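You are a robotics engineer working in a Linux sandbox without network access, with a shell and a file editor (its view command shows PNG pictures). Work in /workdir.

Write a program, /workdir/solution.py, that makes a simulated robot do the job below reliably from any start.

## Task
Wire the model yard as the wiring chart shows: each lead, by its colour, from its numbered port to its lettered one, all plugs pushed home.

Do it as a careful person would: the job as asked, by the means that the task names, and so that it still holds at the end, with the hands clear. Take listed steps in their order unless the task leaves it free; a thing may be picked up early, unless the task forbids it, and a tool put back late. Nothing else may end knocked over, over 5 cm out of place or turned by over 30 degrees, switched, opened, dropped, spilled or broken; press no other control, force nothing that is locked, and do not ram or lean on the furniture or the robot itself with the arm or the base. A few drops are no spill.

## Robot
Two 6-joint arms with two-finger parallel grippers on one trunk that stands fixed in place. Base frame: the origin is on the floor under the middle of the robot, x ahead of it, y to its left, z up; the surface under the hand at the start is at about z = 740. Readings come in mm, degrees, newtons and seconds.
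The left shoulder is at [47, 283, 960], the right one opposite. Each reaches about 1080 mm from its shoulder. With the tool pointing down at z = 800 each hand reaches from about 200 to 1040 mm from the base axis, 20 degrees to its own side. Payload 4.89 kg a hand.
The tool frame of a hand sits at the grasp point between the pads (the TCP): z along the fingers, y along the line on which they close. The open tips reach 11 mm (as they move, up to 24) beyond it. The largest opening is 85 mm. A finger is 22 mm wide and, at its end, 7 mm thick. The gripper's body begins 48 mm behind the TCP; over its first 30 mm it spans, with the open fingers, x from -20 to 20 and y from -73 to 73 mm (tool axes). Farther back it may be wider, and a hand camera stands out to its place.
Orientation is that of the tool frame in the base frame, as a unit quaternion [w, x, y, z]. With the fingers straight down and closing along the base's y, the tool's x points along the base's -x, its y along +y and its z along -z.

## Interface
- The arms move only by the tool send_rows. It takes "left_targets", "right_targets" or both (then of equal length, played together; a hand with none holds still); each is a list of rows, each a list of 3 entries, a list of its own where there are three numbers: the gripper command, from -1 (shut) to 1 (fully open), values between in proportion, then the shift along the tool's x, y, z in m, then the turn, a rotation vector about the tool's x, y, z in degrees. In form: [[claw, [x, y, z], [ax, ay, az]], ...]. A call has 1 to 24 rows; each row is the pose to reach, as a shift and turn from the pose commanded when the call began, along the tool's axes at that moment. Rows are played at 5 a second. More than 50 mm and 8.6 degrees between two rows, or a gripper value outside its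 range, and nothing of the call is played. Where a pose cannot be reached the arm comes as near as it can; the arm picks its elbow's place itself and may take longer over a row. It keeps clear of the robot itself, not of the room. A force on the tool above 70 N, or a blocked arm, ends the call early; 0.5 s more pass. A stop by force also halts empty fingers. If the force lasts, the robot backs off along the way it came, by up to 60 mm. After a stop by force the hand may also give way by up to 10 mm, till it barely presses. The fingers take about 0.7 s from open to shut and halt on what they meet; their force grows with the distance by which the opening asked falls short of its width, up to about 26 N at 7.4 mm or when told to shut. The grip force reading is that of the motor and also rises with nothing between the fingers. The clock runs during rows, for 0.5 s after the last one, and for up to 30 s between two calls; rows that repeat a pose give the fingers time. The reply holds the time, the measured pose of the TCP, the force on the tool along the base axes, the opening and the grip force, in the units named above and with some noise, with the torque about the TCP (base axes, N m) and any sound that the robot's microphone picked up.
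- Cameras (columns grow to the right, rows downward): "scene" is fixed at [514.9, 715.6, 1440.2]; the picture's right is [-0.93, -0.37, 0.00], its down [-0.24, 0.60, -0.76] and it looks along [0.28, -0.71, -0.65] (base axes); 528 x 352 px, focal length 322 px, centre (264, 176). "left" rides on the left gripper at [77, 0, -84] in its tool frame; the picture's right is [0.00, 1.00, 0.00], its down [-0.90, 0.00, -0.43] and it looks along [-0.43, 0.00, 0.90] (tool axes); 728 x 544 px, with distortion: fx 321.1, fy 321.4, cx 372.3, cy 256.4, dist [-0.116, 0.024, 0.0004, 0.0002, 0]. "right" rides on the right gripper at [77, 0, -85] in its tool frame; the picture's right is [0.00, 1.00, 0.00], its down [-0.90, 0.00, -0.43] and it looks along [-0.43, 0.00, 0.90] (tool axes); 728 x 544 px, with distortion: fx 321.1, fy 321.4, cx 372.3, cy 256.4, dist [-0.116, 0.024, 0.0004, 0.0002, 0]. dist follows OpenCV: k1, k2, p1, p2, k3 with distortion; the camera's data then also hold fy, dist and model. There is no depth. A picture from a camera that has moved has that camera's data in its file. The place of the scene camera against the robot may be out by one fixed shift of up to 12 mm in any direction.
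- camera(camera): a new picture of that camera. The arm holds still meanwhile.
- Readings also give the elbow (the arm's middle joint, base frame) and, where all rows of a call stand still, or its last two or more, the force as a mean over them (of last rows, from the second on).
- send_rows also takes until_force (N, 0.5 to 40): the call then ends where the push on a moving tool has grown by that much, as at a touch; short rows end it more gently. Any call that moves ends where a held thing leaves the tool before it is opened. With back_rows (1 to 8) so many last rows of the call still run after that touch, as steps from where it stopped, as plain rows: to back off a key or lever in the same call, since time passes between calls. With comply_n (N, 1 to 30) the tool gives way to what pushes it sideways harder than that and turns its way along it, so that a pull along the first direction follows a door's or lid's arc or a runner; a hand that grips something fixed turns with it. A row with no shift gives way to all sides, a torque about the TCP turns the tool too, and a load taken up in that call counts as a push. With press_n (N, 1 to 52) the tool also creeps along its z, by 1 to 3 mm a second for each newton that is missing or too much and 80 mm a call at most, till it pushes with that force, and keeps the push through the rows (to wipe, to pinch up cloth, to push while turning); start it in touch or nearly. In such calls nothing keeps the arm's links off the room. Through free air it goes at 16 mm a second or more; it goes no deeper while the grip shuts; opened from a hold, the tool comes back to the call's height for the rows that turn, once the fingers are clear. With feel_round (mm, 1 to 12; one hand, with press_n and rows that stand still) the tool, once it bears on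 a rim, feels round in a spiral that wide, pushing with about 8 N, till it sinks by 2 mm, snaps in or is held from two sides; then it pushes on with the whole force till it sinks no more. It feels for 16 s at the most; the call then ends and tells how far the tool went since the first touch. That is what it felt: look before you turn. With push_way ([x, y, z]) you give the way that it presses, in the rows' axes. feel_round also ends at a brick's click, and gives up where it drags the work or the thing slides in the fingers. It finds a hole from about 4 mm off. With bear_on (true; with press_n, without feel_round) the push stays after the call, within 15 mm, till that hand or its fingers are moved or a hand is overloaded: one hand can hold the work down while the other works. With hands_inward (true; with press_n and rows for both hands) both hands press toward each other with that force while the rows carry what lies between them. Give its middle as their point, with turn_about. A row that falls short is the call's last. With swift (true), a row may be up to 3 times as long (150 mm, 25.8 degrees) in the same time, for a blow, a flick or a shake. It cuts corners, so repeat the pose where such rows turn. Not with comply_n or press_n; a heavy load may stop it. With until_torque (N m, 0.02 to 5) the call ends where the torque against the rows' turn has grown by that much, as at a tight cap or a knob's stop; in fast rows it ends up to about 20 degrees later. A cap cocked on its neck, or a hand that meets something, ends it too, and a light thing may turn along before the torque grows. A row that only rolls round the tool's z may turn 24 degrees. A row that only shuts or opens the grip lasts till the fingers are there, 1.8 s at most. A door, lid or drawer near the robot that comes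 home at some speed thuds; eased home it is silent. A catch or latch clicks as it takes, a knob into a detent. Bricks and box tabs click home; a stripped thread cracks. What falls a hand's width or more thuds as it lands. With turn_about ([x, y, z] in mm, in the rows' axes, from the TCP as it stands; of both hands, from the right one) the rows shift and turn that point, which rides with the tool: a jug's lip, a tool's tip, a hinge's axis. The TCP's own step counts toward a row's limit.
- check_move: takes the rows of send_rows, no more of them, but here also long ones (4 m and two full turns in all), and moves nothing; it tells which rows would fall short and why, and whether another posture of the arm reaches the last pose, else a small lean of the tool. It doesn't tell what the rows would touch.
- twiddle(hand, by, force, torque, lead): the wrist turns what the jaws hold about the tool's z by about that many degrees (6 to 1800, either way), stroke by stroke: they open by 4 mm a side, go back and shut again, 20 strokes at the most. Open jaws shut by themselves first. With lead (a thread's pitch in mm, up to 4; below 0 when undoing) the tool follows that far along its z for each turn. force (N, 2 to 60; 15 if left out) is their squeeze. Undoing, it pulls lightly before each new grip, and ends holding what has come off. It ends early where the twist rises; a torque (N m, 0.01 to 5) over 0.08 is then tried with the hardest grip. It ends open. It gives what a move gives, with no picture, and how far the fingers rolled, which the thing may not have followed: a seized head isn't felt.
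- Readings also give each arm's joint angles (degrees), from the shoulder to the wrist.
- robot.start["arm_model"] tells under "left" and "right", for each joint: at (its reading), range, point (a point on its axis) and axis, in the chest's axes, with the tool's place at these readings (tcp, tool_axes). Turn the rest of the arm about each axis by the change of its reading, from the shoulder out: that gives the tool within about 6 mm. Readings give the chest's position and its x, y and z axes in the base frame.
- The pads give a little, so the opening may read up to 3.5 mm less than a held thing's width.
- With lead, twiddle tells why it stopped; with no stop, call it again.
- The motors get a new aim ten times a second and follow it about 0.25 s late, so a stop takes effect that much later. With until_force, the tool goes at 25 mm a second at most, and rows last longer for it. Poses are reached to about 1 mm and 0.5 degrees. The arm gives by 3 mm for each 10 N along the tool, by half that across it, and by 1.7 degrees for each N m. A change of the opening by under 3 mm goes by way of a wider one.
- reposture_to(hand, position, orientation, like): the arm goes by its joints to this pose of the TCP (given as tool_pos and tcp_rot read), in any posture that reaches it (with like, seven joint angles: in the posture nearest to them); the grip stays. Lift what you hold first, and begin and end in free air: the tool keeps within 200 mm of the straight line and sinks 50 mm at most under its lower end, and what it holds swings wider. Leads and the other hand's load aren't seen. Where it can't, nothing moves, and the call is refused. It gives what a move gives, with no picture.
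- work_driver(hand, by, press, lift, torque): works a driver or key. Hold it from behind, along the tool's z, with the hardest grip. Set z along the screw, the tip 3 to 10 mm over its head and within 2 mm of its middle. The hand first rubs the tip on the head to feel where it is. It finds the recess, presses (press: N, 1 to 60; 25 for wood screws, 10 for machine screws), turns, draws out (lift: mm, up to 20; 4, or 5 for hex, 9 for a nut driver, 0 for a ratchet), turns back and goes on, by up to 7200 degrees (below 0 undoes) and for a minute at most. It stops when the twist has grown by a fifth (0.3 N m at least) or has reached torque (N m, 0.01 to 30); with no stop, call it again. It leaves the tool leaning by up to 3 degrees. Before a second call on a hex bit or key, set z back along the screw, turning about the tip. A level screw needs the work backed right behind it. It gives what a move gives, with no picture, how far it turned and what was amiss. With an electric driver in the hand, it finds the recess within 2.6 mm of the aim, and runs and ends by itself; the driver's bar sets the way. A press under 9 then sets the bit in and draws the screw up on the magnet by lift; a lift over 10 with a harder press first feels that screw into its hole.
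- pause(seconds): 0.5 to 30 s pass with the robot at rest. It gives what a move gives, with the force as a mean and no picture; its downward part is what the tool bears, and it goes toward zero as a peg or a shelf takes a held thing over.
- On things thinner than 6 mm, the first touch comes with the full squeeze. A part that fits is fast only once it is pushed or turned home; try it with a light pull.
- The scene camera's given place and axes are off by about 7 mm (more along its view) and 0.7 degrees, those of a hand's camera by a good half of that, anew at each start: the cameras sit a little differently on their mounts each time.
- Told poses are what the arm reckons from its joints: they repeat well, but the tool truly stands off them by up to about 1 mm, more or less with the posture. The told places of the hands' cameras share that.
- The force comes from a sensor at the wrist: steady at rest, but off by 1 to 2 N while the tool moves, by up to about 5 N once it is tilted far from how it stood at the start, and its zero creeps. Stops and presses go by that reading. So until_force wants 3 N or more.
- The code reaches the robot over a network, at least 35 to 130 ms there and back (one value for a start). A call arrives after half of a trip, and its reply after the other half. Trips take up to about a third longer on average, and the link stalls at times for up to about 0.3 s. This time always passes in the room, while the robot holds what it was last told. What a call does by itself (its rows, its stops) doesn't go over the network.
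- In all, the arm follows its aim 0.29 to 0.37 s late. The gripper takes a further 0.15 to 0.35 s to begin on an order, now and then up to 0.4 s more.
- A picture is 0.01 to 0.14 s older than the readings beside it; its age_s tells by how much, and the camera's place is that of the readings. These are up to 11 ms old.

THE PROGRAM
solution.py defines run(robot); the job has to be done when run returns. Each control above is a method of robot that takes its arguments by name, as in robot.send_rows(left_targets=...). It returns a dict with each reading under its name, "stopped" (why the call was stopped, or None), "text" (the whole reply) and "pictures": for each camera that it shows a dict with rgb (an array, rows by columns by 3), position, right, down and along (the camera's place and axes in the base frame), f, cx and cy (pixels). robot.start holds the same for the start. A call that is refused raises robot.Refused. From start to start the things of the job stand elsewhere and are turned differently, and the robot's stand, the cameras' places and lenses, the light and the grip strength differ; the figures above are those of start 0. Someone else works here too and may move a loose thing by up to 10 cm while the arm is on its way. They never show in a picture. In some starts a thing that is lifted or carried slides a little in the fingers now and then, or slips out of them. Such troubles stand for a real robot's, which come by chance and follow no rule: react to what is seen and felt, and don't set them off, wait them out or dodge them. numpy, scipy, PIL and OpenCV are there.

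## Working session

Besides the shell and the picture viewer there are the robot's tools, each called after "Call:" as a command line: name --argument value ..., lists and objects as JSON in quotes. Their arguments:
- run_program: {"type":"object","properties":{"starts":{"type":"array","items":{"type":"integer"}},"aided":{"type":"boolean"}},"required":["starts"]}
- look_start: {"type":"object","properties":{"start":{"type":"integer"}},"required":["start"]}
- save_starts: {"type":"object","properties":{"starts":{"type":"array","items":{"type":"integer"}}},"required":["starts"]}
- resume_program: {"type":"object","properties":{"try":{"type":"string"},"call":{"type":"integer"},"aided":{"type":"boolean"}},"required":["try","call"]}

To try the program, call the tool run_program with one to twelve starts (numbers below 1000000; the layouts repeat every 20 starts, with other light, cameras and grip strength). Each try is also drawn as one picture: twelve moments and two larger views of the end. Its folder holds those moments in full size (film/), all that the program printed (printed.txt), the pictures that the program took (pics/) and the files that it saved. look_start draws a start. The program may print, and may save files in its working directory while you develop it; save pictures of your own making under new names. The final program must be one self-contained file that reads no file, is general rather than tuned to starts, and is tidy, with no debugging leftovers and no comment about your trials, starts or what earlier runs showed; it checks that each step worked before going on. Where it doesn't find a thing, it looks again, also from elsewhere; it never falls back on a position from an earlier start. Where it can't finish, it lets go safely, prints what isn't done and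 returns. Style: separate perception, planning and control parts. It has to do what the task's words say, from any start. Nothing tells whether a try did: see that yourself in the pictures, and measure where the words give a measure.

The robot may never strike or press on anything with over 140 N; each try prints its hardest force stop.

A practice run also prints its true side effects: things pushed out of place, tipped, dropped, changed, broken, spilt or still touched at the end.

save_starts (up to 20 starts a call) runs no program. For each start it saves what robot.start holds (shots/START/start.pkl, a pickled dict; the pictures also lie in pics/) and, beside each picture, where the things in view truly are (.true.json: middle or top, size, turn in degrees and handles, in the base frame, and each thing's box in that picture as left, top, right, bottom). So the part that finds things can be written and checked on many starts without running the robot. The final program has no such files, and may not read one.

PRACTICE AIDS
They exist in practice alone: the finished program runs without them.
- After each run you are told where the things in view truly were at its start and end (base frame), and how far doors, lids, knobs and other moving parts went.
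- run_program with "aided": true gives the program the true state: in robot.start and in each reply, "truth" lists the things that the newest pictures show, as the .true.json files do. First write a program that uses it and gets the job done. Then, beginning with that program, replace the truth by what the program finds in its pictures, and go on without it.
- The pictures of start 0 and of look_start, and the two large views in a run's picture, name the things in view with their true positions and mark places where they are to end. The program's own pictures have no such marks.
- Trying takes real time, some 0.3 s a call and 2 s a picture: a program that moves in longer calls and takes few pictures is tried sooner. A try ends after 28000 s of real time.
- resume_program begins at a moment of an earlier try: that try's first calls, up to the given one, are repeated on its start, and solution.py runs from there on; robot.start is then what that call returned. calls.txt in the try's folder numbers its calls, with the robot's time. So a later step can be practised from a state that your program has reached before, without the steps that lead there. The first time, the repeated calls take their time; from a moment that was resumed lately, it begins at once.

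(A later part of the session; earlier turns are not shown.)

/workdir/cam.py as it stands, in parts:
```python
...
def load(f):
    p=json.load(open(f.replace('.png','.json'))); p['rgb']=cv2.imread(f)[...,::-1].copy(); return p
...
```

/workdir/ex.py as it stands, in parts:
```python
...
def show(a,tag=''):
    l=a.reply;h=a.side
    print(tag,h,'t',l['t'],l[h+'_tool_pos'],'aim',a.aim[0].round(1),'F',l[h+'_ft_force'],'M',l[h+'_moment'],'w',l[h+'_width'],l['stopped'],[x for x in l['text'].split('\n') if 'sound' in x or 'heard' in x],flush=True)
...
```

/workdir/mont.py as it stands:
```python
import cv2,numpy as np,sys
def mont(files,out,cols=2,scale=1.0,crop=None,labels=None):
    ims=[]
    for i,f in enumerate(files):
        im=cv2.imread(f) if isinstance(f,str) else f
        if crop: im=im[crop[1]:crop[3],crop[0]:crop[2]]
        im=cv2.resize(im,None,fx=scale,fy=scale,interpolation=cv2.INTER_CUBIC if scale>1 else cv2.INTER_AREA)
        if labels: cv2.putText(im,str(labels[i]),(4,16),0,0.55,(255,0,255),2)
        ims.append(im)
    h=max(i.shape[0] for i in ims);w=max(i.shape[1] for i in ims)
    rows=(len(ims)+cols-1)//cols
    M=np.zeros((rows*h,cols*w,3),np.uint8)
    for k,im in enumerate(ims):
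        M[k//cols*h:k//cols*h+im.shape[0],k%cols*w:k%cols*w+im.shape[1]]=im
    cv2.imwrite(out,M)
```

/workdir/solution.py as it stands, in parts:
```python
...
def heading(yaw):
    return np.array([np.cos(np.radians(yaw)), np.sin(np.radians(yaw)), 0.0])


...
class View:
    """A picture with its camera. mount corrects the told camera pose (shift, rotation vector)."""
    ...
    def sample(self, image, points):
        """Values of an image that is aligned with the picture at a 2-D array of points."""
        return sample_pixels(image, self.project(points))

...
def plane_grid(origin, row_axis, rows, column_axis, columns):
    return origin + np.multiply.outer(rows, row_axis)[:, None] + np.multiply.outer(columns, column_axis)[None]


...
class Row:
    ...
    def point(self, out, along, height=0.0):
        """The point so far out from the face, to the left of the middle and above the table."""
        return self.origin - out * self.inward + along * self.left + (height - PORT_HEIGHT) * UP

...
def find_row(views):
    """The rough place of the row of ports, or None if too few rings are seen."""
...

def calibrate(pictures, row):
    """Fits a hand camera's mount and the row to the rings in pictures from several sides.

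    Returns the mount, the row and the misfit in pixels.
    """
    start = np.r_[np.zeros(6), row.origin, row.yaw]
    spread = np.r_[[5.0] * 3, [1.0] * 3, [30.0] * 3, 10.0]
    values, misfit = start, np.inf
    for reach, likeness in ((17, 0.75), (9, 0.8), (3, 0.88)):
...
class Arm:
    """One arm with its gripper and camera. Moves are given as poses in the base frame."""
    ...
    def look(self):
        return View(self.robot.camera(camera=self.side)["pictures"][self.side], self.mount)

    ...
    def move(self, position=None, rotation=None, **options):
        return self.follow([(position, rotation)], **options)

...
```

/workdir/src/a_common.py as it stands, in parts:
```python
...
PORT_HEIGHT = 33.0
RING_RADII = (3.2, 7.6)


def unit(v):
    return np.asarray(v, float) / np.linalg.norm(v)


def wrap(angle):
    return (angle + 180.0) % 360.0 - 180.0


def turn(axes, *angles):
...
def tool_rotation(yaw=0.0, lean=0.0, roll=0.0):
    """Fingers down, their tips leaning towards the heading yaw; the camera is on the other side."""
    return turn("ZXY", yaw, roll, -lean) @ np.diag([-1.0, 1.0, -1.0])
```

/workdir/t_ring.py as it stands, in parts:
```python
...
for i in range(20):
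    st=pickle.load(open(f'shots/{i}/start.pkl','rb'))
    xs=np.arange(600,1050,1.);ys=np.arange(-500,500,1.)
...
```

View /workdir/v/a.png

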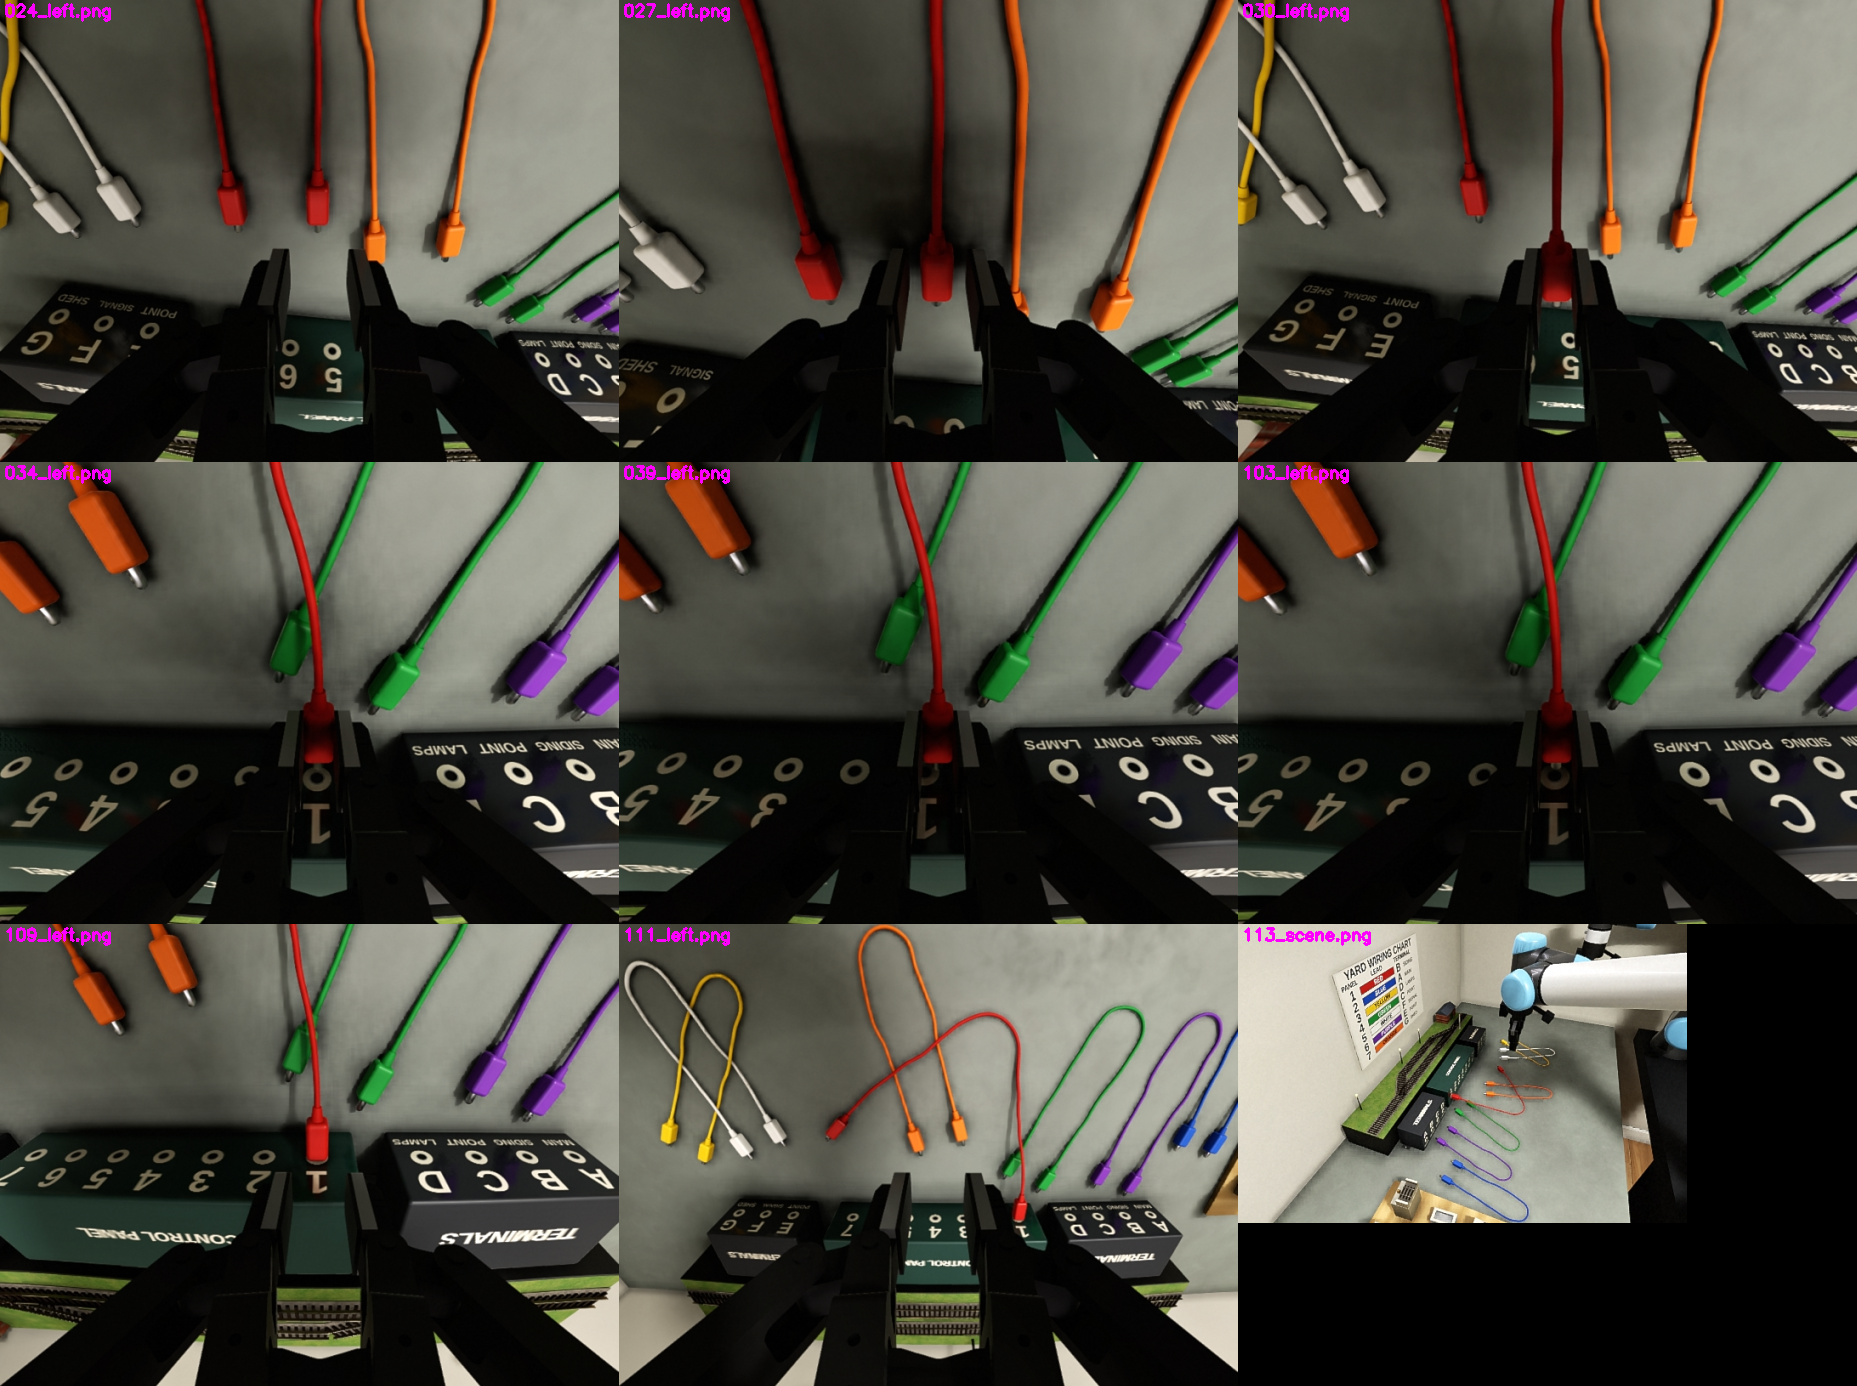

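```bash
cd /workdir; cat > t_col.py <<'E'
from solution import *
import pickle,json
from mont import mont
np.set_printoptions(precision=2,suppress=True,linewidth=170)
rowsx=[790,740,890,890,840,840,790,740,790,840,740,840,790,790,840,890,740,790,790,740]
rowsy=[0,0,-100,-50,-50,0,-100,50,0,-50,-100,-50,50,0,50,50,-50,0,50,50]
H=np.zeros((40,360));S=np.zeros((40,360))
acc=np.zeros((300,720))
for i in range(20):
    st=pickle.load(open(f'shots/{i}/start.pkl','rb'))
    for k,c in enumerate(('left','right')):
        v=View(st['pictures'][c])
        g=plane_grid(np.array([rowsx[i],rowsy[i],744.]),-heading(0),np.arange(30,400),-heading(90),np.arange(-350,450))
        m=v.sample(v.rgb.astype('f4'),g); ok=(m.sum(2)>60)
        med=np.median(m[ok]/m[ok].mean(1,keepdims=True),0)
        w=m/med
        hsv=cv2.cvtColor(w.astype('f4')/255,cv2.COLOR_RGB2HSV)
        sel=ok&(hsv[...,1]>.45)&(hsv[...,2]>.15)
        h=np.histogram(hsv[...,0][sel],np.arange(361))[0]; H[2*i+k]=np.minimum(h/150,1)
        acc+=np.histogram2d(hsv[...,1][ok]*299,hsv[...,0][ok]*2,[np.arange(301),np.arange(721)])[0]
        if k==0: print(i,med,np.median(m[ok].mean(1)))
im=cv2.resize((np.roll(H,40,1)*255).astype('u1'),None,fx=4,fy=8,interpolation=0)
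im2=cv2.resize((np.minimum(np.log1p(np.roll(acc,80,1))/6,1)*255).astype('u1'),None,fx=2,fy=2,interpolation=0)
im=np.vstack([im,im2]); 
for h in range(-40,320,20): cv2.putText(im,str(h),((h+40)*4,335),0,.4,255); im[320:325,(h+40)*4]=255
cv2.imwrite('v/a.png',im)
import glob
fs=[f for s in(0,7,15,10) for c in('left','right') for f in sorted(glob.glob(f'runs/003_start{s}/pics/*{c}.png'))[-2:-1]]+[sorted(glob.glob(f'runs/003_start7/pics/*right.png'))[-3]]
mont(fs,'v/b.png',3,0.85)
E
python3 t_col.py
```

```text
0 [1.03 1.04 0.93] 131.375
1 [1.09 1.05 0.86] 167.1263
2 [1.01 1.05 0.94] 127.28385
3 [1.1  1.05 0.85] 106.73226
4 [1.   1.03 0.96] 101.875
5 [1.04 1.04 0.91] 121.703125
6 [1.02 1.04 0.94] 135.88965
7 [1.01 1.07 0.92] 97.45052
8 [1.11 1.04 0.85] 120.71354
9 [1.07 1.05 0.87] 128.64047
10 [1.06 1.03 0.91] 138.66016
11 [1.01 1.04 0.94] 122.41146
12 [0.94 1.04 1.02] 130.40298
13 [1.03 1.05 0.92] 111.260414
14 [1.01 1.04 0.94] 106.31055
15 [1.11 1.04 0.84] 95.229164
16 [1.05 1.04 0.89] 83.99951
17 [1.03 1.04 0.93] 128.58855
18 [1.03 1.04 0.93] 130.44531
19 [1.06 1.06 0.87] 119.91927
```

View /workdir/v/a.png

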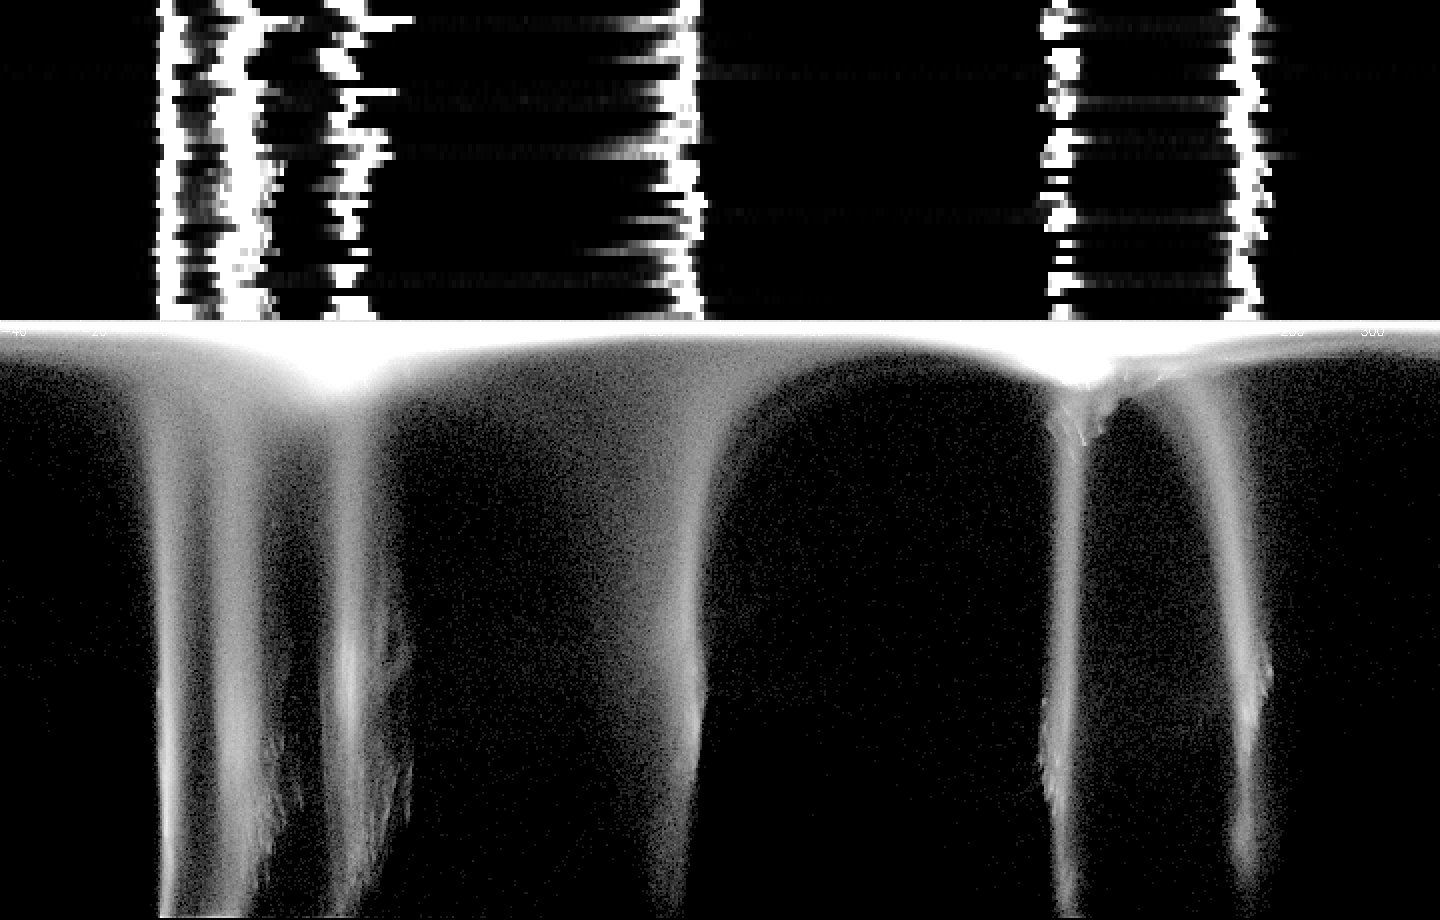

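View /workdir/v/b.png

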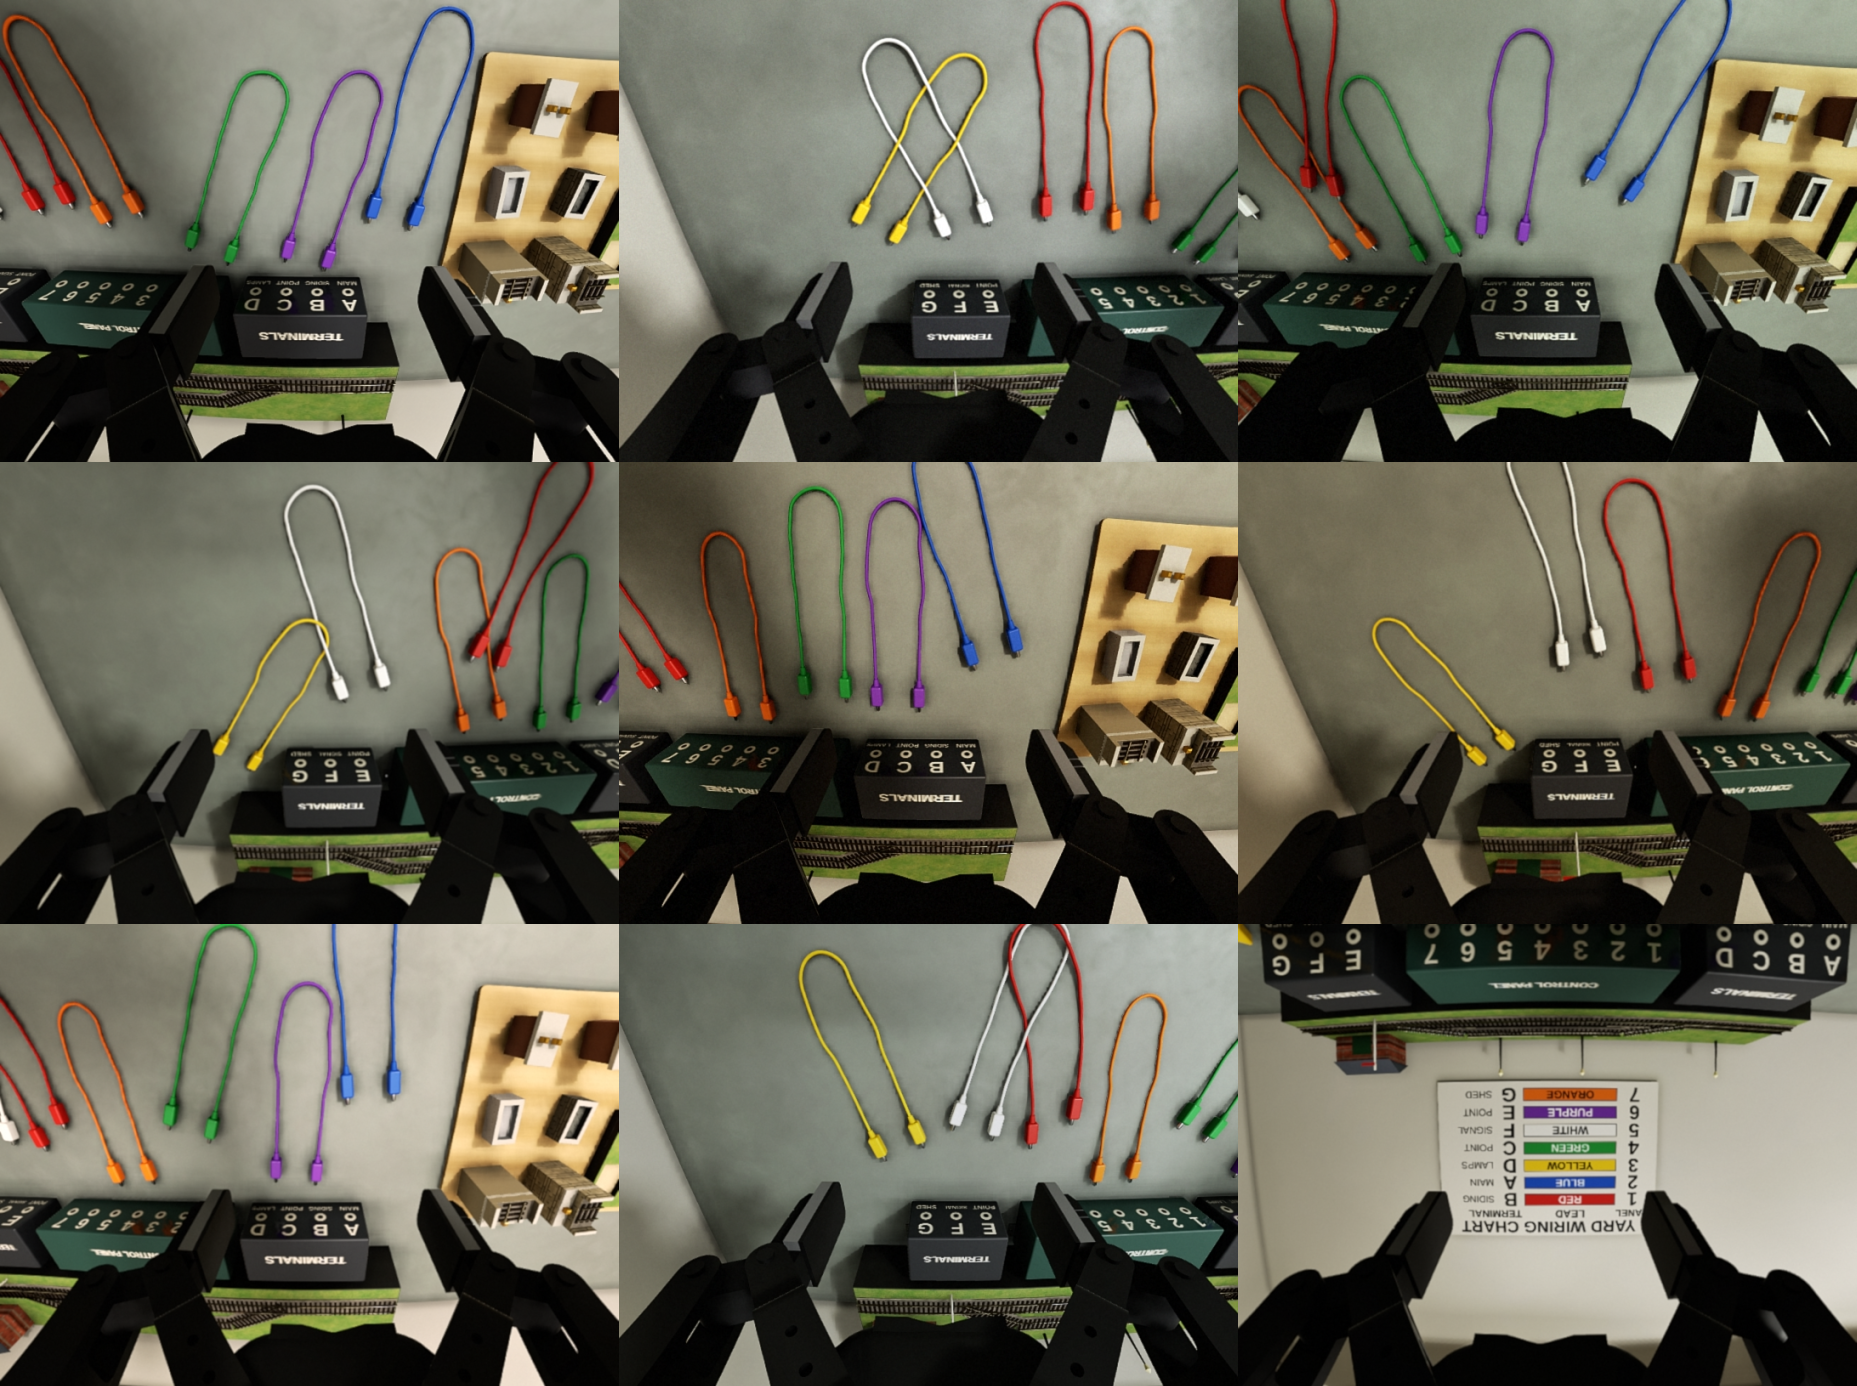

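```bash
cd /workdir; cat > src/e_leads.py <<'E'
# ---- the leads ------------------------------------------------------------------------

def ramp(values, low, high):
    return np.clip((values - low) / (high - low), 0, 1)


def balanced_hsv(rgb):
    """Hue, saturation and value after the grey of the background has been made neutral."""
    image = cv2.GaussianBlur(rgb.astype(np.float32), (0, 0), 0.6)
    pixels = image[::4, ::4].reshape(-1, 3)
    dull = pixels[(pixels.min(1) > 0.6 * pixels.max(1)) & (pixels.min(1) > 35) & (pixels.max(1) < 235)]
    cast = np.median(dull / dull.mean(1, keepdims=True), axis=0) if len(dull) > 100 else np.ones(3)
    return cv2.split(cv2.cvtColor((image / cast).astype(np.float32), cv2.COLOR_RGB2HSV))


def disc(diameter):
    size = int(diameter) | 1
    return cv2.getStructuringElement(cv2.MORPH_ELLIPSE, (size, size))


class Colours:
    """For each lead colour, how surely each pixel of a view shows it (0 to 1)."""

    def __init__(self, view, table):
        self.view = view
        hue, self.saturation, self.value = balanced_hsv(view.rgb)
        vivid = ramp(self.saturation, 0.28, 0.6) * ramp(self.saturation * self.value, 8, 20)
        self.evidence = {name: vivid * (np.abs(wrap(hue - (low + high) / 2)) <= (high - low) / 2)
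                         for name, (low, high) in HUES.items()}
        plug_pixels = PLUG_WIDTH * view.matrix[0, 0] / (view.centre[2] - table)
        size = int(2.2 * plug_pixels) | 1
        darkest = self.value * (1 - self.saturation)
        smooth = cv2.GaussianBlur(self.value, (0, 0), 1.5)
        background = cv2.morphologyEx(cv2.morphologyEx(smooth, cv2.MORPH_CLOSE, np.ones((5, 5))),
                                      cv2.MORPH_OPEN, np.ones((size, size)))
        median = cv2.medianBlur(np.clip(smooth, 0, 255).astype(np.uint8), 2 * size + 1)
        self.background = np.maximum(background, median.astype(np.float32))
        lift = (darkest + 10) / (self.background + 10)
        self.evidence["white"] = ramp(lift, 1.06, 1.3) * (1 - ramp(self.saturation, 0.2, 0.35))


E
python3 - <<'E'
s=open('/workdir/src/a_common.py').read()
s=s.replace('RING_RADII = (3.2, 7.6)\n','''RING_RADII = (3.2, 7.6)

# The leads. A plug is a square body with a pin in front and a tapering boot behind.
HUES = {"red": (-25, 9), "orange": (9, 33), "yellow": (33, 72),
        "green": (95, 160), "blue": (200, 243), "purple": (243, 300)}
COLOURS = (*HUES, "white")
PLUG_WIDTH = 14.0
PLUG_LENGTH = 28.0
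PIN_LENGTH = 10.0
BOOT_LENGTH = 8.0
''')
open('/workdir/src/a_common.py','w').write(s)
E
cat > e4.py <<'E'
def run(robot):
    arms={s:Arm(robot,s) for s in('left','right')}
    for a in arms.values(): a.move([500,a.sign*230,1000],tool_rotation(0,15),rest=1)
    row=find_row([a.look() for a in arms.values()]); print(row)
    for a in arms.values(): a.move(row.point(300,a.sign*300,400),tool_rotation(0,0),rest=1);show(a)
    for a in arms.values(): a.look()
    robot.camera(camera='scene')
    for a in arms.values(): a.move(row.point(350,a.sign*260,300),tool_rotation(0,0),rest=1);show(a)
    for a in arms.values(): a.look()
    a=arms['right']
    a.move(row.point(130,0,270),tool_rotation(0,72),rest=1);show(a);a.look()
E
cat src/[a-m]_*.py ex.py e4.py > solution.py
```

```text
(no output)
```

Call:
run_program --starts '[21,22,24,25,30,36,37,39]'

```text
start 21: the program ran to its end; ended at 17 s after 15 calls; force stops 0; side effects: none; picture: runs/005_start21/film.png
truly, at the start (base frame, mm): red lead middle [513.0, -148.0, 743.0]; red plug middle [620.0, -78.0, 747.0], turned -69.0 degrees; red plug middle [639.0, -128.0, 747.0], turned -72.0 degrees; blue lead middle [470.0, 246.0, 743.0]; blue plug middle [596.0, 270.0, 747.0], turned -91.0 degrees; blue plug middle [595.0, 216.0, 747.0], turned -91.0 degrees; yellow lead middle [543.0, -308.0, 743.0]; yellow plug middle [667.0, -276.0, 747.0], turned -87.0 degrees; yellow plug middle [670.0, -330.0, 747.0], turned -87.0 degrees; green lead middle [477.0, -7.0, 743.0]; green plug middle [590.0, 55.0, 747.0], turned -74.0 degrees; green plug middle [605.0, 3.0, 747.0], turned -74.0 degrees; white lead middle [482.0, -206.0, 744.0]; white plug middle [598.0, -177.0, 747.0], turned -90.0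 degrees; white plug middle [616.0, -227.0, 747.0], turned -90.0 degrees; purple lead middle [569.0, 245.0, 747.0]
truly, at the end (base frame, mm): red lead middle [513.0, -148.0, 743.0]; red plug middle [620.0, -78.0, 747.0], turned -69.0 degrees; red plug middle [639.0, -128.0, 747.0], turned -72.0 degrees; blue lead middle [470.0, 246.0, 743.0]; blue plug middle [596.0, 270.0, 747.0], turned -91.0 degrees; blue plug middle [595.0, 216.0, 747.0], turned -91.0 degrees; yellow lead middle [543.0, -308.0, 743.0]; yellow plug middle [667.0, -276.0, 747.0], turned -87.0 degrees; yellow plug middle [670.0, -330.0, 747.0], turned -87.0 degrees; green lead middle [477.0, -7.0, 743.0]; green plug middle [590.0, 55.0, 747.0], turned -74.0 degrees; green plug middle [605.0, 3.0, 747.0], turned -74.0 degrees; white lead middle [482.0, -206.0, 744.0]; white plug middle [598.0, -177.0, 747.0], turned -90.0 degrees; white plug middle [616.0, -227.0, 747.0], turned -90.0 degrees; purple lead middle [569.0, 245.0, 747.0]
Row(origin=array([731.,   1., 773.]), yaw=np.float64(0.75))
 left t 8.1 [426.9, 297.0, 1139.8] aim [ 427.1  297.  1140. ] F [0.1, -0.2, 0.0] M [0.01, 0.01, 0.0] w 85.2 None []
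 right t 10.0 [434.9, -303.0, 1140.2] aim [ 435.  -302.9 1140. ] F [0.0, 0.2, -0.2] M [-0.02, 0.0, -0.02] w 85.2 None []
 left t 12.0 [377.5, 256.6, 1040.1] aim [ 377.6  256.4 1040. ] F [0.2, 0.0, 0.0] M [-0.01, 0.02, 0.01] w 85.2 None []
 right t 13.7 [383.6, -263.6, 1040.2] aim [ 384.4 -263.6 1040. ] F [-0.4, -0.2, 0.2] M [0.03, -0.05, -0.02] w 85.2 None []
 right t 17.0 [600.3, -0.7, 1009.3] aim [ 6.01e+02 -7.00e-01  1.01e+03] F [-1.0, -0.7, -2.1] M [0.06, -0.37, 0.08] w 85.2 None []

start 22: the program ran to its end; ended at 18 s after 15 calls; force stops 0; side effects: none; picture: runs/005_start22/film.png
truly, at the start (base frame, mm): red lead middle [670.0, -159.0, 744.0]; red plug middle [798.0, -170.0, 747.0], turned -106.0 degrees; red plug middle [782.0, -222.0, 747.0], turned -108.0 degrees; blue lead middle [655.0, 170.0, 743.0]; blue plug middle [760.0, 243.0, 747.0], turned -67.0 degrees; blue plug middle [781.0, 194.0, 747.0], turned -67.0 degrees; yellow lead middle [761.0, -417.0, 743.0]; yellow plug middle [886.0, -446.0, 747.0], turned -116.0 degrees; yellow plug middle [863.0, -495.0, 747.0], turned -116.0 degrees; green lead middle [666.0, 62.0, 743.0]; green plug middle [792.0, 46.0, 747.0], turned -120.0 degrees; green plug middle [776.0, -7.0, 747.0], turned -110.0 degrees; white lead middle [728.0, -260.0, 743.0]; white plug middle [858.0, -236.0, 747.0], turned -104.0 degrees; white plug middle [845.0, -289.0, 747.0], turned -104.0 degrees; purple lead middle [743.0, 80.0, 743.0]
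truly, at the end (base frame, mm): red lead middle [670.0, -159.0, 744.0]; red plug middle [798.0, -170.0, 747.0], turned -106.0 degrees; red plug middle [782.0, -222.0, 747.0], turned -108.0 degrees; blue lead middle [655.0, 170.0, 743.0]; blue plug middle [760.0, 243.0, 747.0], turned -67.0 degrees; blue plug middle [781.0, 194.0, 747.0], turned -67.0 degrees; yellow lead middle [761.0, -417.0, 743.0]; yellow plug middle [886.0, -446.0, 747.0], turned -116.0 degrees; yellow plug middle [863.0, -495.0, 747.0], turned -116.0 degrees; green lead middle [666.0, 62.0, 743.0]; green plug middle [792.0, 46.0, 747.0], turned -120.0 degrees; green plug middle [776.0, -7.0, 747.0], turned -110.0 degrees; white lead middle [728.0, -260.0, 743.0]; white plug middle [858.0, -236.0, 747.0], turned -104.0 degrees; white plug middle [845.0, -289.0, 747.0], turned -104.0 degrees; purple lead middle [743.0, 80.0, 743.0]
Row(origin=array([ 890., -102.,  773.]), yaw=np.float64(-3.0))
 left t 8.7 [606.4, 212.9, 1139.9] aim [ 606.1  213.3 1140. ] F [0.5, -0.4, -0.8] M [0.04, 0.06, 0.0] w 85.1 None []
 right t 11.0 [574.2, -385.8, 1139.9] aim [ 574.7 -385.9 1140. ] F [-0.4, 0.2, -0.1] M [-0.02, -0.04, -0.01] w 85.1 None []
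 left t 13.1 [554.0, 175.8, 1040.1] aim [ 554.1  176.  1040. ] F [-0.3, 0.4, 0.2] M [-0.06, -0.04, 0.0] w 85.1 None []
 right t 14.9 [526.9, -343.5, 1039.6] aim [ 526.9 -343.3 1040. ] F [-0.5, 0.0, 0.7] M [-0.01, -0.06, 0.01] w 85.1 None []
 right t 18.3 [759.8, -95.3, 1009.0] aim [ 760.2  -95.2 1010. ] F [0.6, -2.7, 0.8] M [0.16, 0.15, 0.37] w 85.1 None []

start 24: the program ran to its end; ended at 18 s after 15 calls; force stops 0; side effects: none; picture: runs/005_start24/film.png
truly, at the start (base frame, mm): red lead middle [645.0, -151.0, 743.0]; red plug middle [772.0, -133.0, 747.0], turned -94.0 degrees; red plug middle [769.0, -186.0, 747.0], turned -94.0 degrees; blue lead middle [617.0, 234.0, 743.0]; blue plug middle [710.0, 320.0, 747.0], turned -57.0 degrees; blue plug middle [739.0, 276.0, 747.0], turned -57.0 degrees; yellow lead middle [672.0, -410.0, 743.0]; yellow plug middle [798.0, -383.0, 747.0], turned -90.0 degrees; yellow plug middle [798.0, -437.0, 747.0], turned -90.0 degrees; green lead middle [647.0, 121.0, 745.0]; green plug middle [773.0, 96.0, 747.0], turned -114.0 degrees; green plug middle [751.0, 47.0, 747.0], turned -113.0 degrees; white lead middle [586.0, -293.0, 743.0]; white plug middle [698.0, -229.0, 747.0], turned -72.0 degrees; white plug middle [714.0, -281.0, 747.0], turned -72.0 degrees; purple lead middle [614.0, 129.0, 743.0]
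truly, at the end (base frame, mm): red lead middle [645.0, -151.0, 743.0]; red plug middle [772.0, -133.0, 747.0], turned -94.0 degrees; red plug middle [769.0, -186.0, 747.0], turned -94.0 degrees; blue lead middle [617.0, 234.0, 743.0]; blue plug middle [710.0, 320.0, 747.0], turned -57.0 degrees; blue plug middle [739.0, 276.0, 747.0], turned -57.0 degrees; yellow lead middle [672.0, -410.0, 743.0]; yellow plug middle [798.0, -383.0, 747.0], turned -90.0 degrees; yellow plug middle [798.0, -437.0, 747.0], turned -90.0 degrees; green lead middle [647.0, 121.0, 745.0]; green plug middle [773.0, 96.0, 747.0], turned -114.0 degrees; green plug middle [751.0, 47.0, 747.0], turned -113.0 degrees; white lead middle [586.0, -293.0, 743.0]; white plug middle [698.0, -229.0, 747.0], turned -72.0 degrees; white plug middle [714.0, -281.0, 747.0], turned -72.0 degrees; purple lead middle [614.0, 129.0, 743.0]
Row(origin=array([844., -56., 773.]), yaw=np.float64(-2.25))
 left t 8.4 [556.4, 255.5, 1139.6] aim [ 556.   255.5 1140. ] F [-0.1, -0.3, -1.0] M [0.02, -0.02, -0.01] w 85.1 None []
 right t 10.5 [531.7, -344.0, 1140.3] aim [ 532.5 -344.  1140. ] F [0.2, 0.1, -0.6] M [0.0, 0.03, 0.02] w 85.1 None []
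 left t 12.6 [504.4, 217.4, 1040.1] aim [ 504.5  217.5 1040. ] F [0.5, 0.5, 0.4] M [-0.06, 0.08, 0.01] w 85.1 None []
 right t 14.3 [484.0, -302.3, 1040.2] aim [ 484.1 -302.1 1040. ] F [0.5, -0.3, -0.2] M [0.05, 0.07, 0.0] w 85.1 None []
 right t 17.7 [713.6, -51.0, 1010.3] aim [ 714.1  -50.9 1010. ] F [-0.1, 0.7, -2.0] M [-0.15, -0.36, -0.1] w 85.1 None []

start 25: the program ran to its end; ended at 17 s after 15 calls; force stops 0; side effects: none; picture: runs/005_start25/film.png
truly, at the start (base frame, mm): red lead middle [672.0, -67.0, 743.0]; red plug middle [795.0, -72.0, 747.0], turned -100.0 degrees; red plug middle [791.0, -125.0, 747.0], turned -110.0 degrees; blue lead middle [680.0, 415.0, 748.0]; blue plug middle [805.0, 396.0, 747.0], turned -114.0 degrees; blue plug middle [784.0, 347.0, 747.0], turned -114.0 degrees; yellow lead middle [549.0, -308.0, 743.0]; yellow plug middle [673.0, -278.0, 747.0], turned -88.0 degrees; yellow plug middle [675.0, -332.0, 747.0], turned -88.0 degrees; green lead middle [607.0, 54.0, 743.0]; green plug middle [720.0, 119.0, 747.0], turned -70.0 degrees; green plug middle [731.0, 72.0, 747.0], turned -70.0 degrees; white lead middle [646.0, -156.0, 743.0]; white plug middle [766.0, -202.0, 747.0], turned -123.0 degrees; white plug middle [736.0, -247.0, 747.0], turned -123.0 degrees; purple lead middle [657.0, 267.0, 743.0]
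truly, at the end (base frame, mm): red lead middle [672.0, -67.0, 743.0]; red plug middle [795.0, -72.0, 747.0], turned -100.0 degrees; red plug middle [791.0, -125.0, 747.0], turned -110.0 degrees; blue lead middle [680.0, 415.0, 748.0]; blue plug middle [805.0, 396.0, 747.0], turned -114.0 degrees; blue plug middle [784.0, 347.0, 747.0], turned -114.0 degrees; yellow lead middle [549.0, -308.0, 743.0]; yellow plug middle [673.0, -278.0, 747.0], turned -88.0 degrees; yellow plug middle [675.0, -332.0, 747.0], turned -88.0 degrees; green lead middle [607.0, 54.0, 743.0]; green plug middle [720.0, 119.0, 747.0], turned -70.0 degrees; green plug middle [731.0, 72.0, 747.0], turned -70.0 degrees; white lead middle [646.0, -156.0, 743.0]; white plug middle [766.0, -202.0, 747.0], turned -123.0 degrees; white plug middle [736.0, -247.0, 747.0], turned -123.0 degrees; purple lead middle [657.0, 267.0, 743.0]
Row(origin=array([837.,   1., 773.]), yaw=np.float64(0.75))
 left t 8.1 [532.3, 296.9, 1139.4] aim [ 533.1  297.  1140. ] F [0.0, 0.2, -0.3] M [-0.01, -0.02, -0.01] w 85.3 None []
 right t 10.0 [541.0, -303.3, 1140.0] aim [ 541.  -302.9 1140. ] F [0.0, 0.2, 0.0] M [-0.03, 0.0, -0.03] w 85.3 None []
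 left t 11.8 [483.3, 256.1, 1039.7] aim [ 483.6  256.4 1040. ] F [0.0, 0.6, -0.2] M [-0.07, 0.0, 0.01] w 85.3 None []
 right t 13.4 [490.7, -263.6, 1039.4] aim [ 490.4 -263.6 1040. ] F [0.2, -0.6, 0.7] M [0.08, 0.03, 0.0] w 85.3 None []
 right t 16.6 [706.9, -0.4, 1009.9] aim [ 7.07e+02 -7.00e-01  1.01e+03] F [3.2, -0.8, 0.9] M [0.0, 0.28, 0.12] w 85.3 None []

start 30: the program ran to its end; ended at 18 s after 15 calls; force stops 0; side effects: none; picture: runs/005_start30/film.png
truly, at the start (base frame, mm): red lead middle [492.0, -237.0, 744.0]; red plug middle [597.0, -189.0, 747.0], turned -89.0 degrees; red plug middle [631.0, -238.0, 747.0], turned -85.0 degrees; blue lead middle [443.0, 209.0, 743.0]; blue plug middle [565.0, 246.0, 747.0], turned -85.0 degrees; blue plug middle [570.0, 192.0, 747.0], turned -85.0 degrees; yellow lead middle [524.0, -452.0, 743.0]; yellow plug middle [631.0, -381.0, 747.0], turned -68.0 degrees; yellow plug middle [651.0, -431.0, 747.0], turned -68.0 degrees; green lead middle [493.0, 45.0, 743.0]; green plug middle [620.0, 25.0, 747.0], turned -111.0 degrees; green plug middle [601.0, -26.0, 747.0], turned -111.0 degrees; white lead middle [492.0, -273.0, 743.0]; white plug middle [620.0, -284.0, 747.0], turned -99.0 degrees; white plug middle [606.0, -331.0, 747.0], turned -106.0 degrees; purple lead middle [556.0, 140.0, 743.0]
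truly, at the end (base frame, mm): red lead middle [492.0, -237.0, 744.0]; red plug middle [597.0, -189.0, 747.0], turned -89.0 degrees; red plug middle [631.0, -238.0, 747.0], turned -85.0 degrees; blue lead middle [443.0, 209.0, 743.0]; blue plug middle [565.0, 246.0, 747.0], turned -85.0 degrees; blue plug middle [570.0, 192.0, 747.0], turned -85.0 degrees; yellow lead middle [524.0, -452.0, 743.0]; yellow plug middle [631.0, -381.0, 747.0], turned -68.0 degrees; yellow plug middle [651.0, -431.0, 747.0], turned -68.0 degrees; green lead middle [493.0, 45.0, 743.0]; green plug middle [620.0, 25.0, 747.0], turned -111.0 degrees; green plug middle [601.0, -26.0, 747.0], turned -111.0 degrees; white lead middle [492.0, -273.0, 743.0]; white plug middle [620.0, -284.0, 747.0], turned -99.0 degrees; white plug middle [606.0, -331.0, 747.0], turned -106.0 degrees; purple lead middle [556.0, 140.0, 743.0]
Row(origin=array([ 744., -101.,  773.]), yaw=np.float64(-0.75))
 left t 9.0 [447.9, 203.3, 1139.8] aim [ 448.   202.9 1140. ] F [-0.9, 0.4, 0.3] M [-0.05, -0.11, -0.02] w 85.3 None []
 right t 11.3 [439.6, -397.1, 1140.0] aim [ 440.1 -397.  1140. ] F [0.0, 0.3, 0.4] M [-0.02, 0.01, 0.01] w 85.3 None []
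 left t 13.2 [397.3, 164.1, 1039.8] aim [ 397.4  163.6 1040. ] F [-0.1, -0.3, 0.6] M [0.06, -0.01, 0.02] w 85.3 None []
 right t 15.0 [390.7, -356.8, 1039.5] aim [ 390.6 -356.4 1040. ] F [0.3, 0.2, 0.5] M [-0.02, 0.03, -0.01] w 85.3 None []
 right t 18.3 [613.4, -99.1, 1010.1] aim [ 614.   -99.3 1010. ] F [-2.3, -0.3, 0.4] M [0.04, -0.04, -0.08] w 85.3 None []

start 36: the program ran to its end; ended at 19 s after 15 calls; force stops 0; side effects: none; picture: runs/005_start36/film.png
truly, at the start (base frame, mm): red lead middle [496.0, -167.0, 743.0]; red plug middle [610.0, -105.0, 747.0], turned -78.0 degrees; red plug middle [621.0, -159.0, 747.0], turned -75.0 degrees; blue lead middle [533.0, 304.0, 743.0]; blue plug middle [657.0, 335.0, 747.0], turned -88.0 degrees; blue plug middle [659.0, 281.0, 747.0], turned -88.0 degrees; yellow lead middle [479.0, -344.0, 743.0]; yellow plug middle [582.0, -267.0, 747.0], turned -65.0 degrees; yellow plug middle [605.0, -316.0, 747.0], turned -65.0 degrees; green lead middle [575.0, 86.0, 743.0]; green plug middle [702.0, 69.0, 747.0], turned -110.0 degrees; green plug middle [684.0, 18.0, 747.0], turned -112.0 degrees; white lead middle [568.0, -245.0, 743.0]; white plug middle [693.0, -205.0, 747.0], turned -92.0 degrees; white plug middle [691.0, -259.0, 747.0], turned -92.0 degrees; purple lead middle [511.0, 178.0, 743.0]
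truly, at the end (base frame, mm): red lead middle [496.0, -167.0, 743.0]; red plug middle [610.0, -105.0, 747.0], turned -78.0 degrees; red plug middle [621.0, -159.0, 747.0], turned -75.0 degrees; blue lead middle [533.0, 304.0, 743.0]; blue plug middle [657.0, 335.0, 747.0], turned -88.0 degrees; blue plug middle [659.0, 281.0, 747.0], turned -88.0 degrees; yellow lead middle [479.0, -344.0, 743.0]; yellow plug middle [582.0, -267.0, 747.0], turned -65.0 degrees; yellow plug middle [605.0, -316.0, 747.0], turned -65.0 degrees; green lead middle [575.0, 86.0, 743.0]; green plug middle [702.0, 69.0, 747.0], turned -110.0 degrees; green plug middle [684.0, 18.0, 747.0], turned -112.0 degrees; white lead middle [568.0, -245.0, 743.0]; white plug middle [693.0, -205.0, 747.0], turned -92.0 degrees; white plug middle [691.0, -259.0, 747.0], turned -92.0 degrees; purple lead middle [511.0, 178.0, 743.0]
Row(origin=array([739., -50., 773.]), yaw=np.float64(0.0))
 left t 9.3 [438.3, 249.7, 1139.6] aim [ 439.  250. 1140.] F [-0.2, -0.3, -0.5] M [0.06, -0.04, -0.01] w 85.1 None []
 right t 11.4 [438.5, -349.8, 1140.1] aim [ 439. -350. 1140.] F [0.0, -0.2, -0.5] M [0.03, 0.02, 0.0] w 85.1 None []
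 left t 13.4 [388.6, 209.5, 1040.0] aim [ 389.  210. 1040.] F [0.0, 0.3, -0.1] M [-0.04, 0.02, -0.01] w 85.1 None []
 right t 15.2 [389.2, -310.1, 1039.7] aim [ 389. -310. 1040.] F [0.5, -0.3, -0.2] M [0.04, 0.09, 0.01] w 85.1 None []
 right t 18.5 [608.3, -50.3, 1009.7] aim [ 609.  -50. 1010.] F [-2.2, -2.8, -1.6] M [0.11, -0.37, 0.31] w 85.1 None []

start 37: the program ran to its end; ended at 17 s after 15 calls; force stops 0; side effects: none; picture: runs/005_start37/film.png
truly, at the start (base frame, mm): red lead middle [526.0, -115.0, 743.0]; red plug middle [630.0, -57.0, 747.0], turned -87.0 degrees; red plug middle [661.0, -105.0, 747.0], turned -72.0 degrees; blue lead middle [610.0, 268.0, 745.0]; blue plug middle [710.0, 346.0, 747.0], turned -67.0 degrees; blue plug middle [736.0, 298.0, 747.0], turned -59.0 degrees; yellow lead middle [665.0, -395.0, 743.0]; yellow plug middle [774.0, -327.0, 747.0], turned -70.0 degrees; yellow plug middle [793.0, -378.0, 747.0], turned -70.0 degrees; green lead middle [539.0, 41.0, 744.0]; green plug middle [665.0, 63.0, 747.0], turned -92.0 degrees; green plug middle [664.0, 9.0, 747.0], turned -95.0 degrees; white lead middle [537.0, -170.0, 744.0]; white plug middle [664.0, -193.0, 747.0], turned -108.0 degrees; white plug middle [644.0, -242.0, 747.0], turned -115.0 degrees; purple lead middle [603.0, 254.0, 743.0]
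truly, at the end (base frame, mm): red lead middle [526.0, -115.0, 743.0]; red plug middle [630.0, -57.0, 747.0], turned -87.0 degrees; red plug middle [661.0, -105.0, 747.0], turned -72.0 degrees; blue lead middle [610.0, 268.0, 745.0]; blue plug middle [710.0, 346.0, 747.0], turned -67.0 degrees; blue plug middle [736.0, 298.0, 747.0], turned -59.0 degrees; yellow lead middle [665.0, -395.0, 743.0]; yellow plug middle [774.0, -327.0, 747.0], turned -70.0 degrees; yellow plug middle [793.0, -378.0, 747.0], turned -70.0 degrees; green lead middle [539.0, 41.0, 744.0]; green plug middle [665.0, 63.0, 747.0], turned -92.0 degrees; green plug middle [664.0, 9.0, 747.0], turned -95.0 degrees; white lead middle [537.0, -170.0, 744.0]; white plug middle [664.0, -193.0, 747.0], turned -108.0 degrees; white plug middle [644.0, -242.0, 747.0], turned -115.0 degrees; purple lead middle [603.0, 254.0, 743.0]
Row(origin=array([795.,  -3., 773.]), yaw=np.float64(-0.75))
 left t 8.2 [498.8, 300.9, 1140.3] aim [ 499.   300.9 1140. ] F [0.1, -0.1, -0.1] M [0.01, 0.01, -0.01] w 85.3 None []
 right t 10.0 [490.2, -299.1, 1140.4] aim [ 491.1 -299.  1140. ] F [-0.1, 0.3, -0.2] M [-0.05, -0.01, -0.01] w 85.3 None []
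 left t 12.1 [448.7, 261.7, 1040.3] aim [ 448.4  261.6 1040. ] F [0.2, -0.3, 0.4] M [0.04, 0.03, -0.01] w 85.3 None []
 right t 13.8 [441.7, -258.1, 1040.0] aim [ 441.6 -258.4 1040. ] F [-0.3, 0.2, 0.2] M [-0.03, -0.05, 0.01] w 85.3 None []
 right t 17.1 [664.5, -1.7, 1009.6] aim [ 665.    -1.3 1010. ] F [0.6, -0.4, -0.5] M [-0.05, -0.06, 0.05] w 85.3 None []

start 39: the program ran to its end; ended at 18 s after 15 calls; force stops 0; side effects: none; picture: runs/005_start39/film.png
truly, at the start (base frame, mm): red lead middle [507.0, -53.0, 745.0]; red plug middle [636.0, -42.0, 747.0], turned -95.0 degrees; red plug middle [628.0, -95.0, 747.0], turned -97.0 degrees; blue lead middle [459.0, 424.0, 743.0]; blue plug middle [580.0, 383.0, 747.0], turned -121.0 degrees; blue plug middle [553.0, 336.0, 747.0], turned -121.0 degrees; yellow lead middle [554.0, -339.0, 743.0]; yellow plug middle [674.0, -293.0, 747.0], turned -81.0 degrees; yellow plug middle [683.0, -346.0, 747.0], turned -81.0 degrees; green lead middle [534.0, 129.0, 743.0]; green plug middle [653.0, 178.0, 747.0], turned -80.0 degrees; green plug middle [663.0, 125.0, 747.0], turned -80.0 degrees; white lead middle [579.0, -95.0, 743.0]; white plug middle [706.0, -109.0, 747.0], turned -108.0 degrees; white plug middle [689.0, -160.0, 747.0], turned -108.0 degrees; purple lead middle [481.0, 206.0, 743.0]
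truly, at the end (base frame, mm): red lead middle [507.0, -53.0, 745.0]; red plug middle [636.0, -42.0, 747.0], turned -95.0 degrees; red plug middle [628.0, -95.0, 747.0], turned -97.0 degrees; blue lead middle [459.0, 424.0, 743.0]; blue plug middle [580.0, 383.0, 747.0], turned -121.0 degrees; blue plug middle [553.0, 336.0, 747.0], turned -121.0 degrees; yellow lead middle [554.0, -339.0, 743.0]; yellow plug middle [674.0, -293.0, 747.0], turned -81.0 degrees; yellow plug middle [683.0, -346.0, 747.0], turned -81.0 degrees; green lead middle [534.0, 129.0, 743.0]; green plug middle [653.0, 178.0, 747.0], turned -80.0 degrees; green plug middle [663.0, 125.0, 747.0], turned -80.0 degrees; white lead middle [579.0, -95.0, 743.0]; white plug middle [706.0, -109.0, 747.0], turned -108.0 degrees; white plug middle [689.0, -160.0, 747.0], turned -108.0 degrees; purple lead middle [481.0, 206.0, 743.0]
Row(origin=array([739.,  47., 773.]), yaw=np.float64(-0.75))
 left t 8.4 [443.2, 351.1, 1140.1] aim [ 443.   350.9 1140. ] F [-0.2, -0.2, 0.4] M [0.03, -0.03, -0.01] w 85.1 None []
 right t 10.4 [434.2, -248.6, 1140.0] aim [ 435.1 -249.  1140. ] F [0.1, -0.9, -0.1] M [0.12, 0.01, -0.02] w 85.1 None []
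 left t 12.4 [392.5, 312.0, 1040.2] aim [ 392.4  311.6 1040. ] F [0.6, 0.3, 0.2] M [-0.02, 0.09, 0.0] w 85.1 None []
 right t 14.2 [384.9, -208.0, 1039.9] aim [ 385.6 -208.4 1040. ] F [0.0, -0.2, 0.2] M [0.03, 0.0, -0.01] w 85.1 None []
 right t 17.5 [608.3, 48.9, 1009.9] aim [ 609.    48.7 1010. ] F [-1.1, -1.3, 0.3] M [0.03, -0.12, 0.23] w 85.1 None []
```

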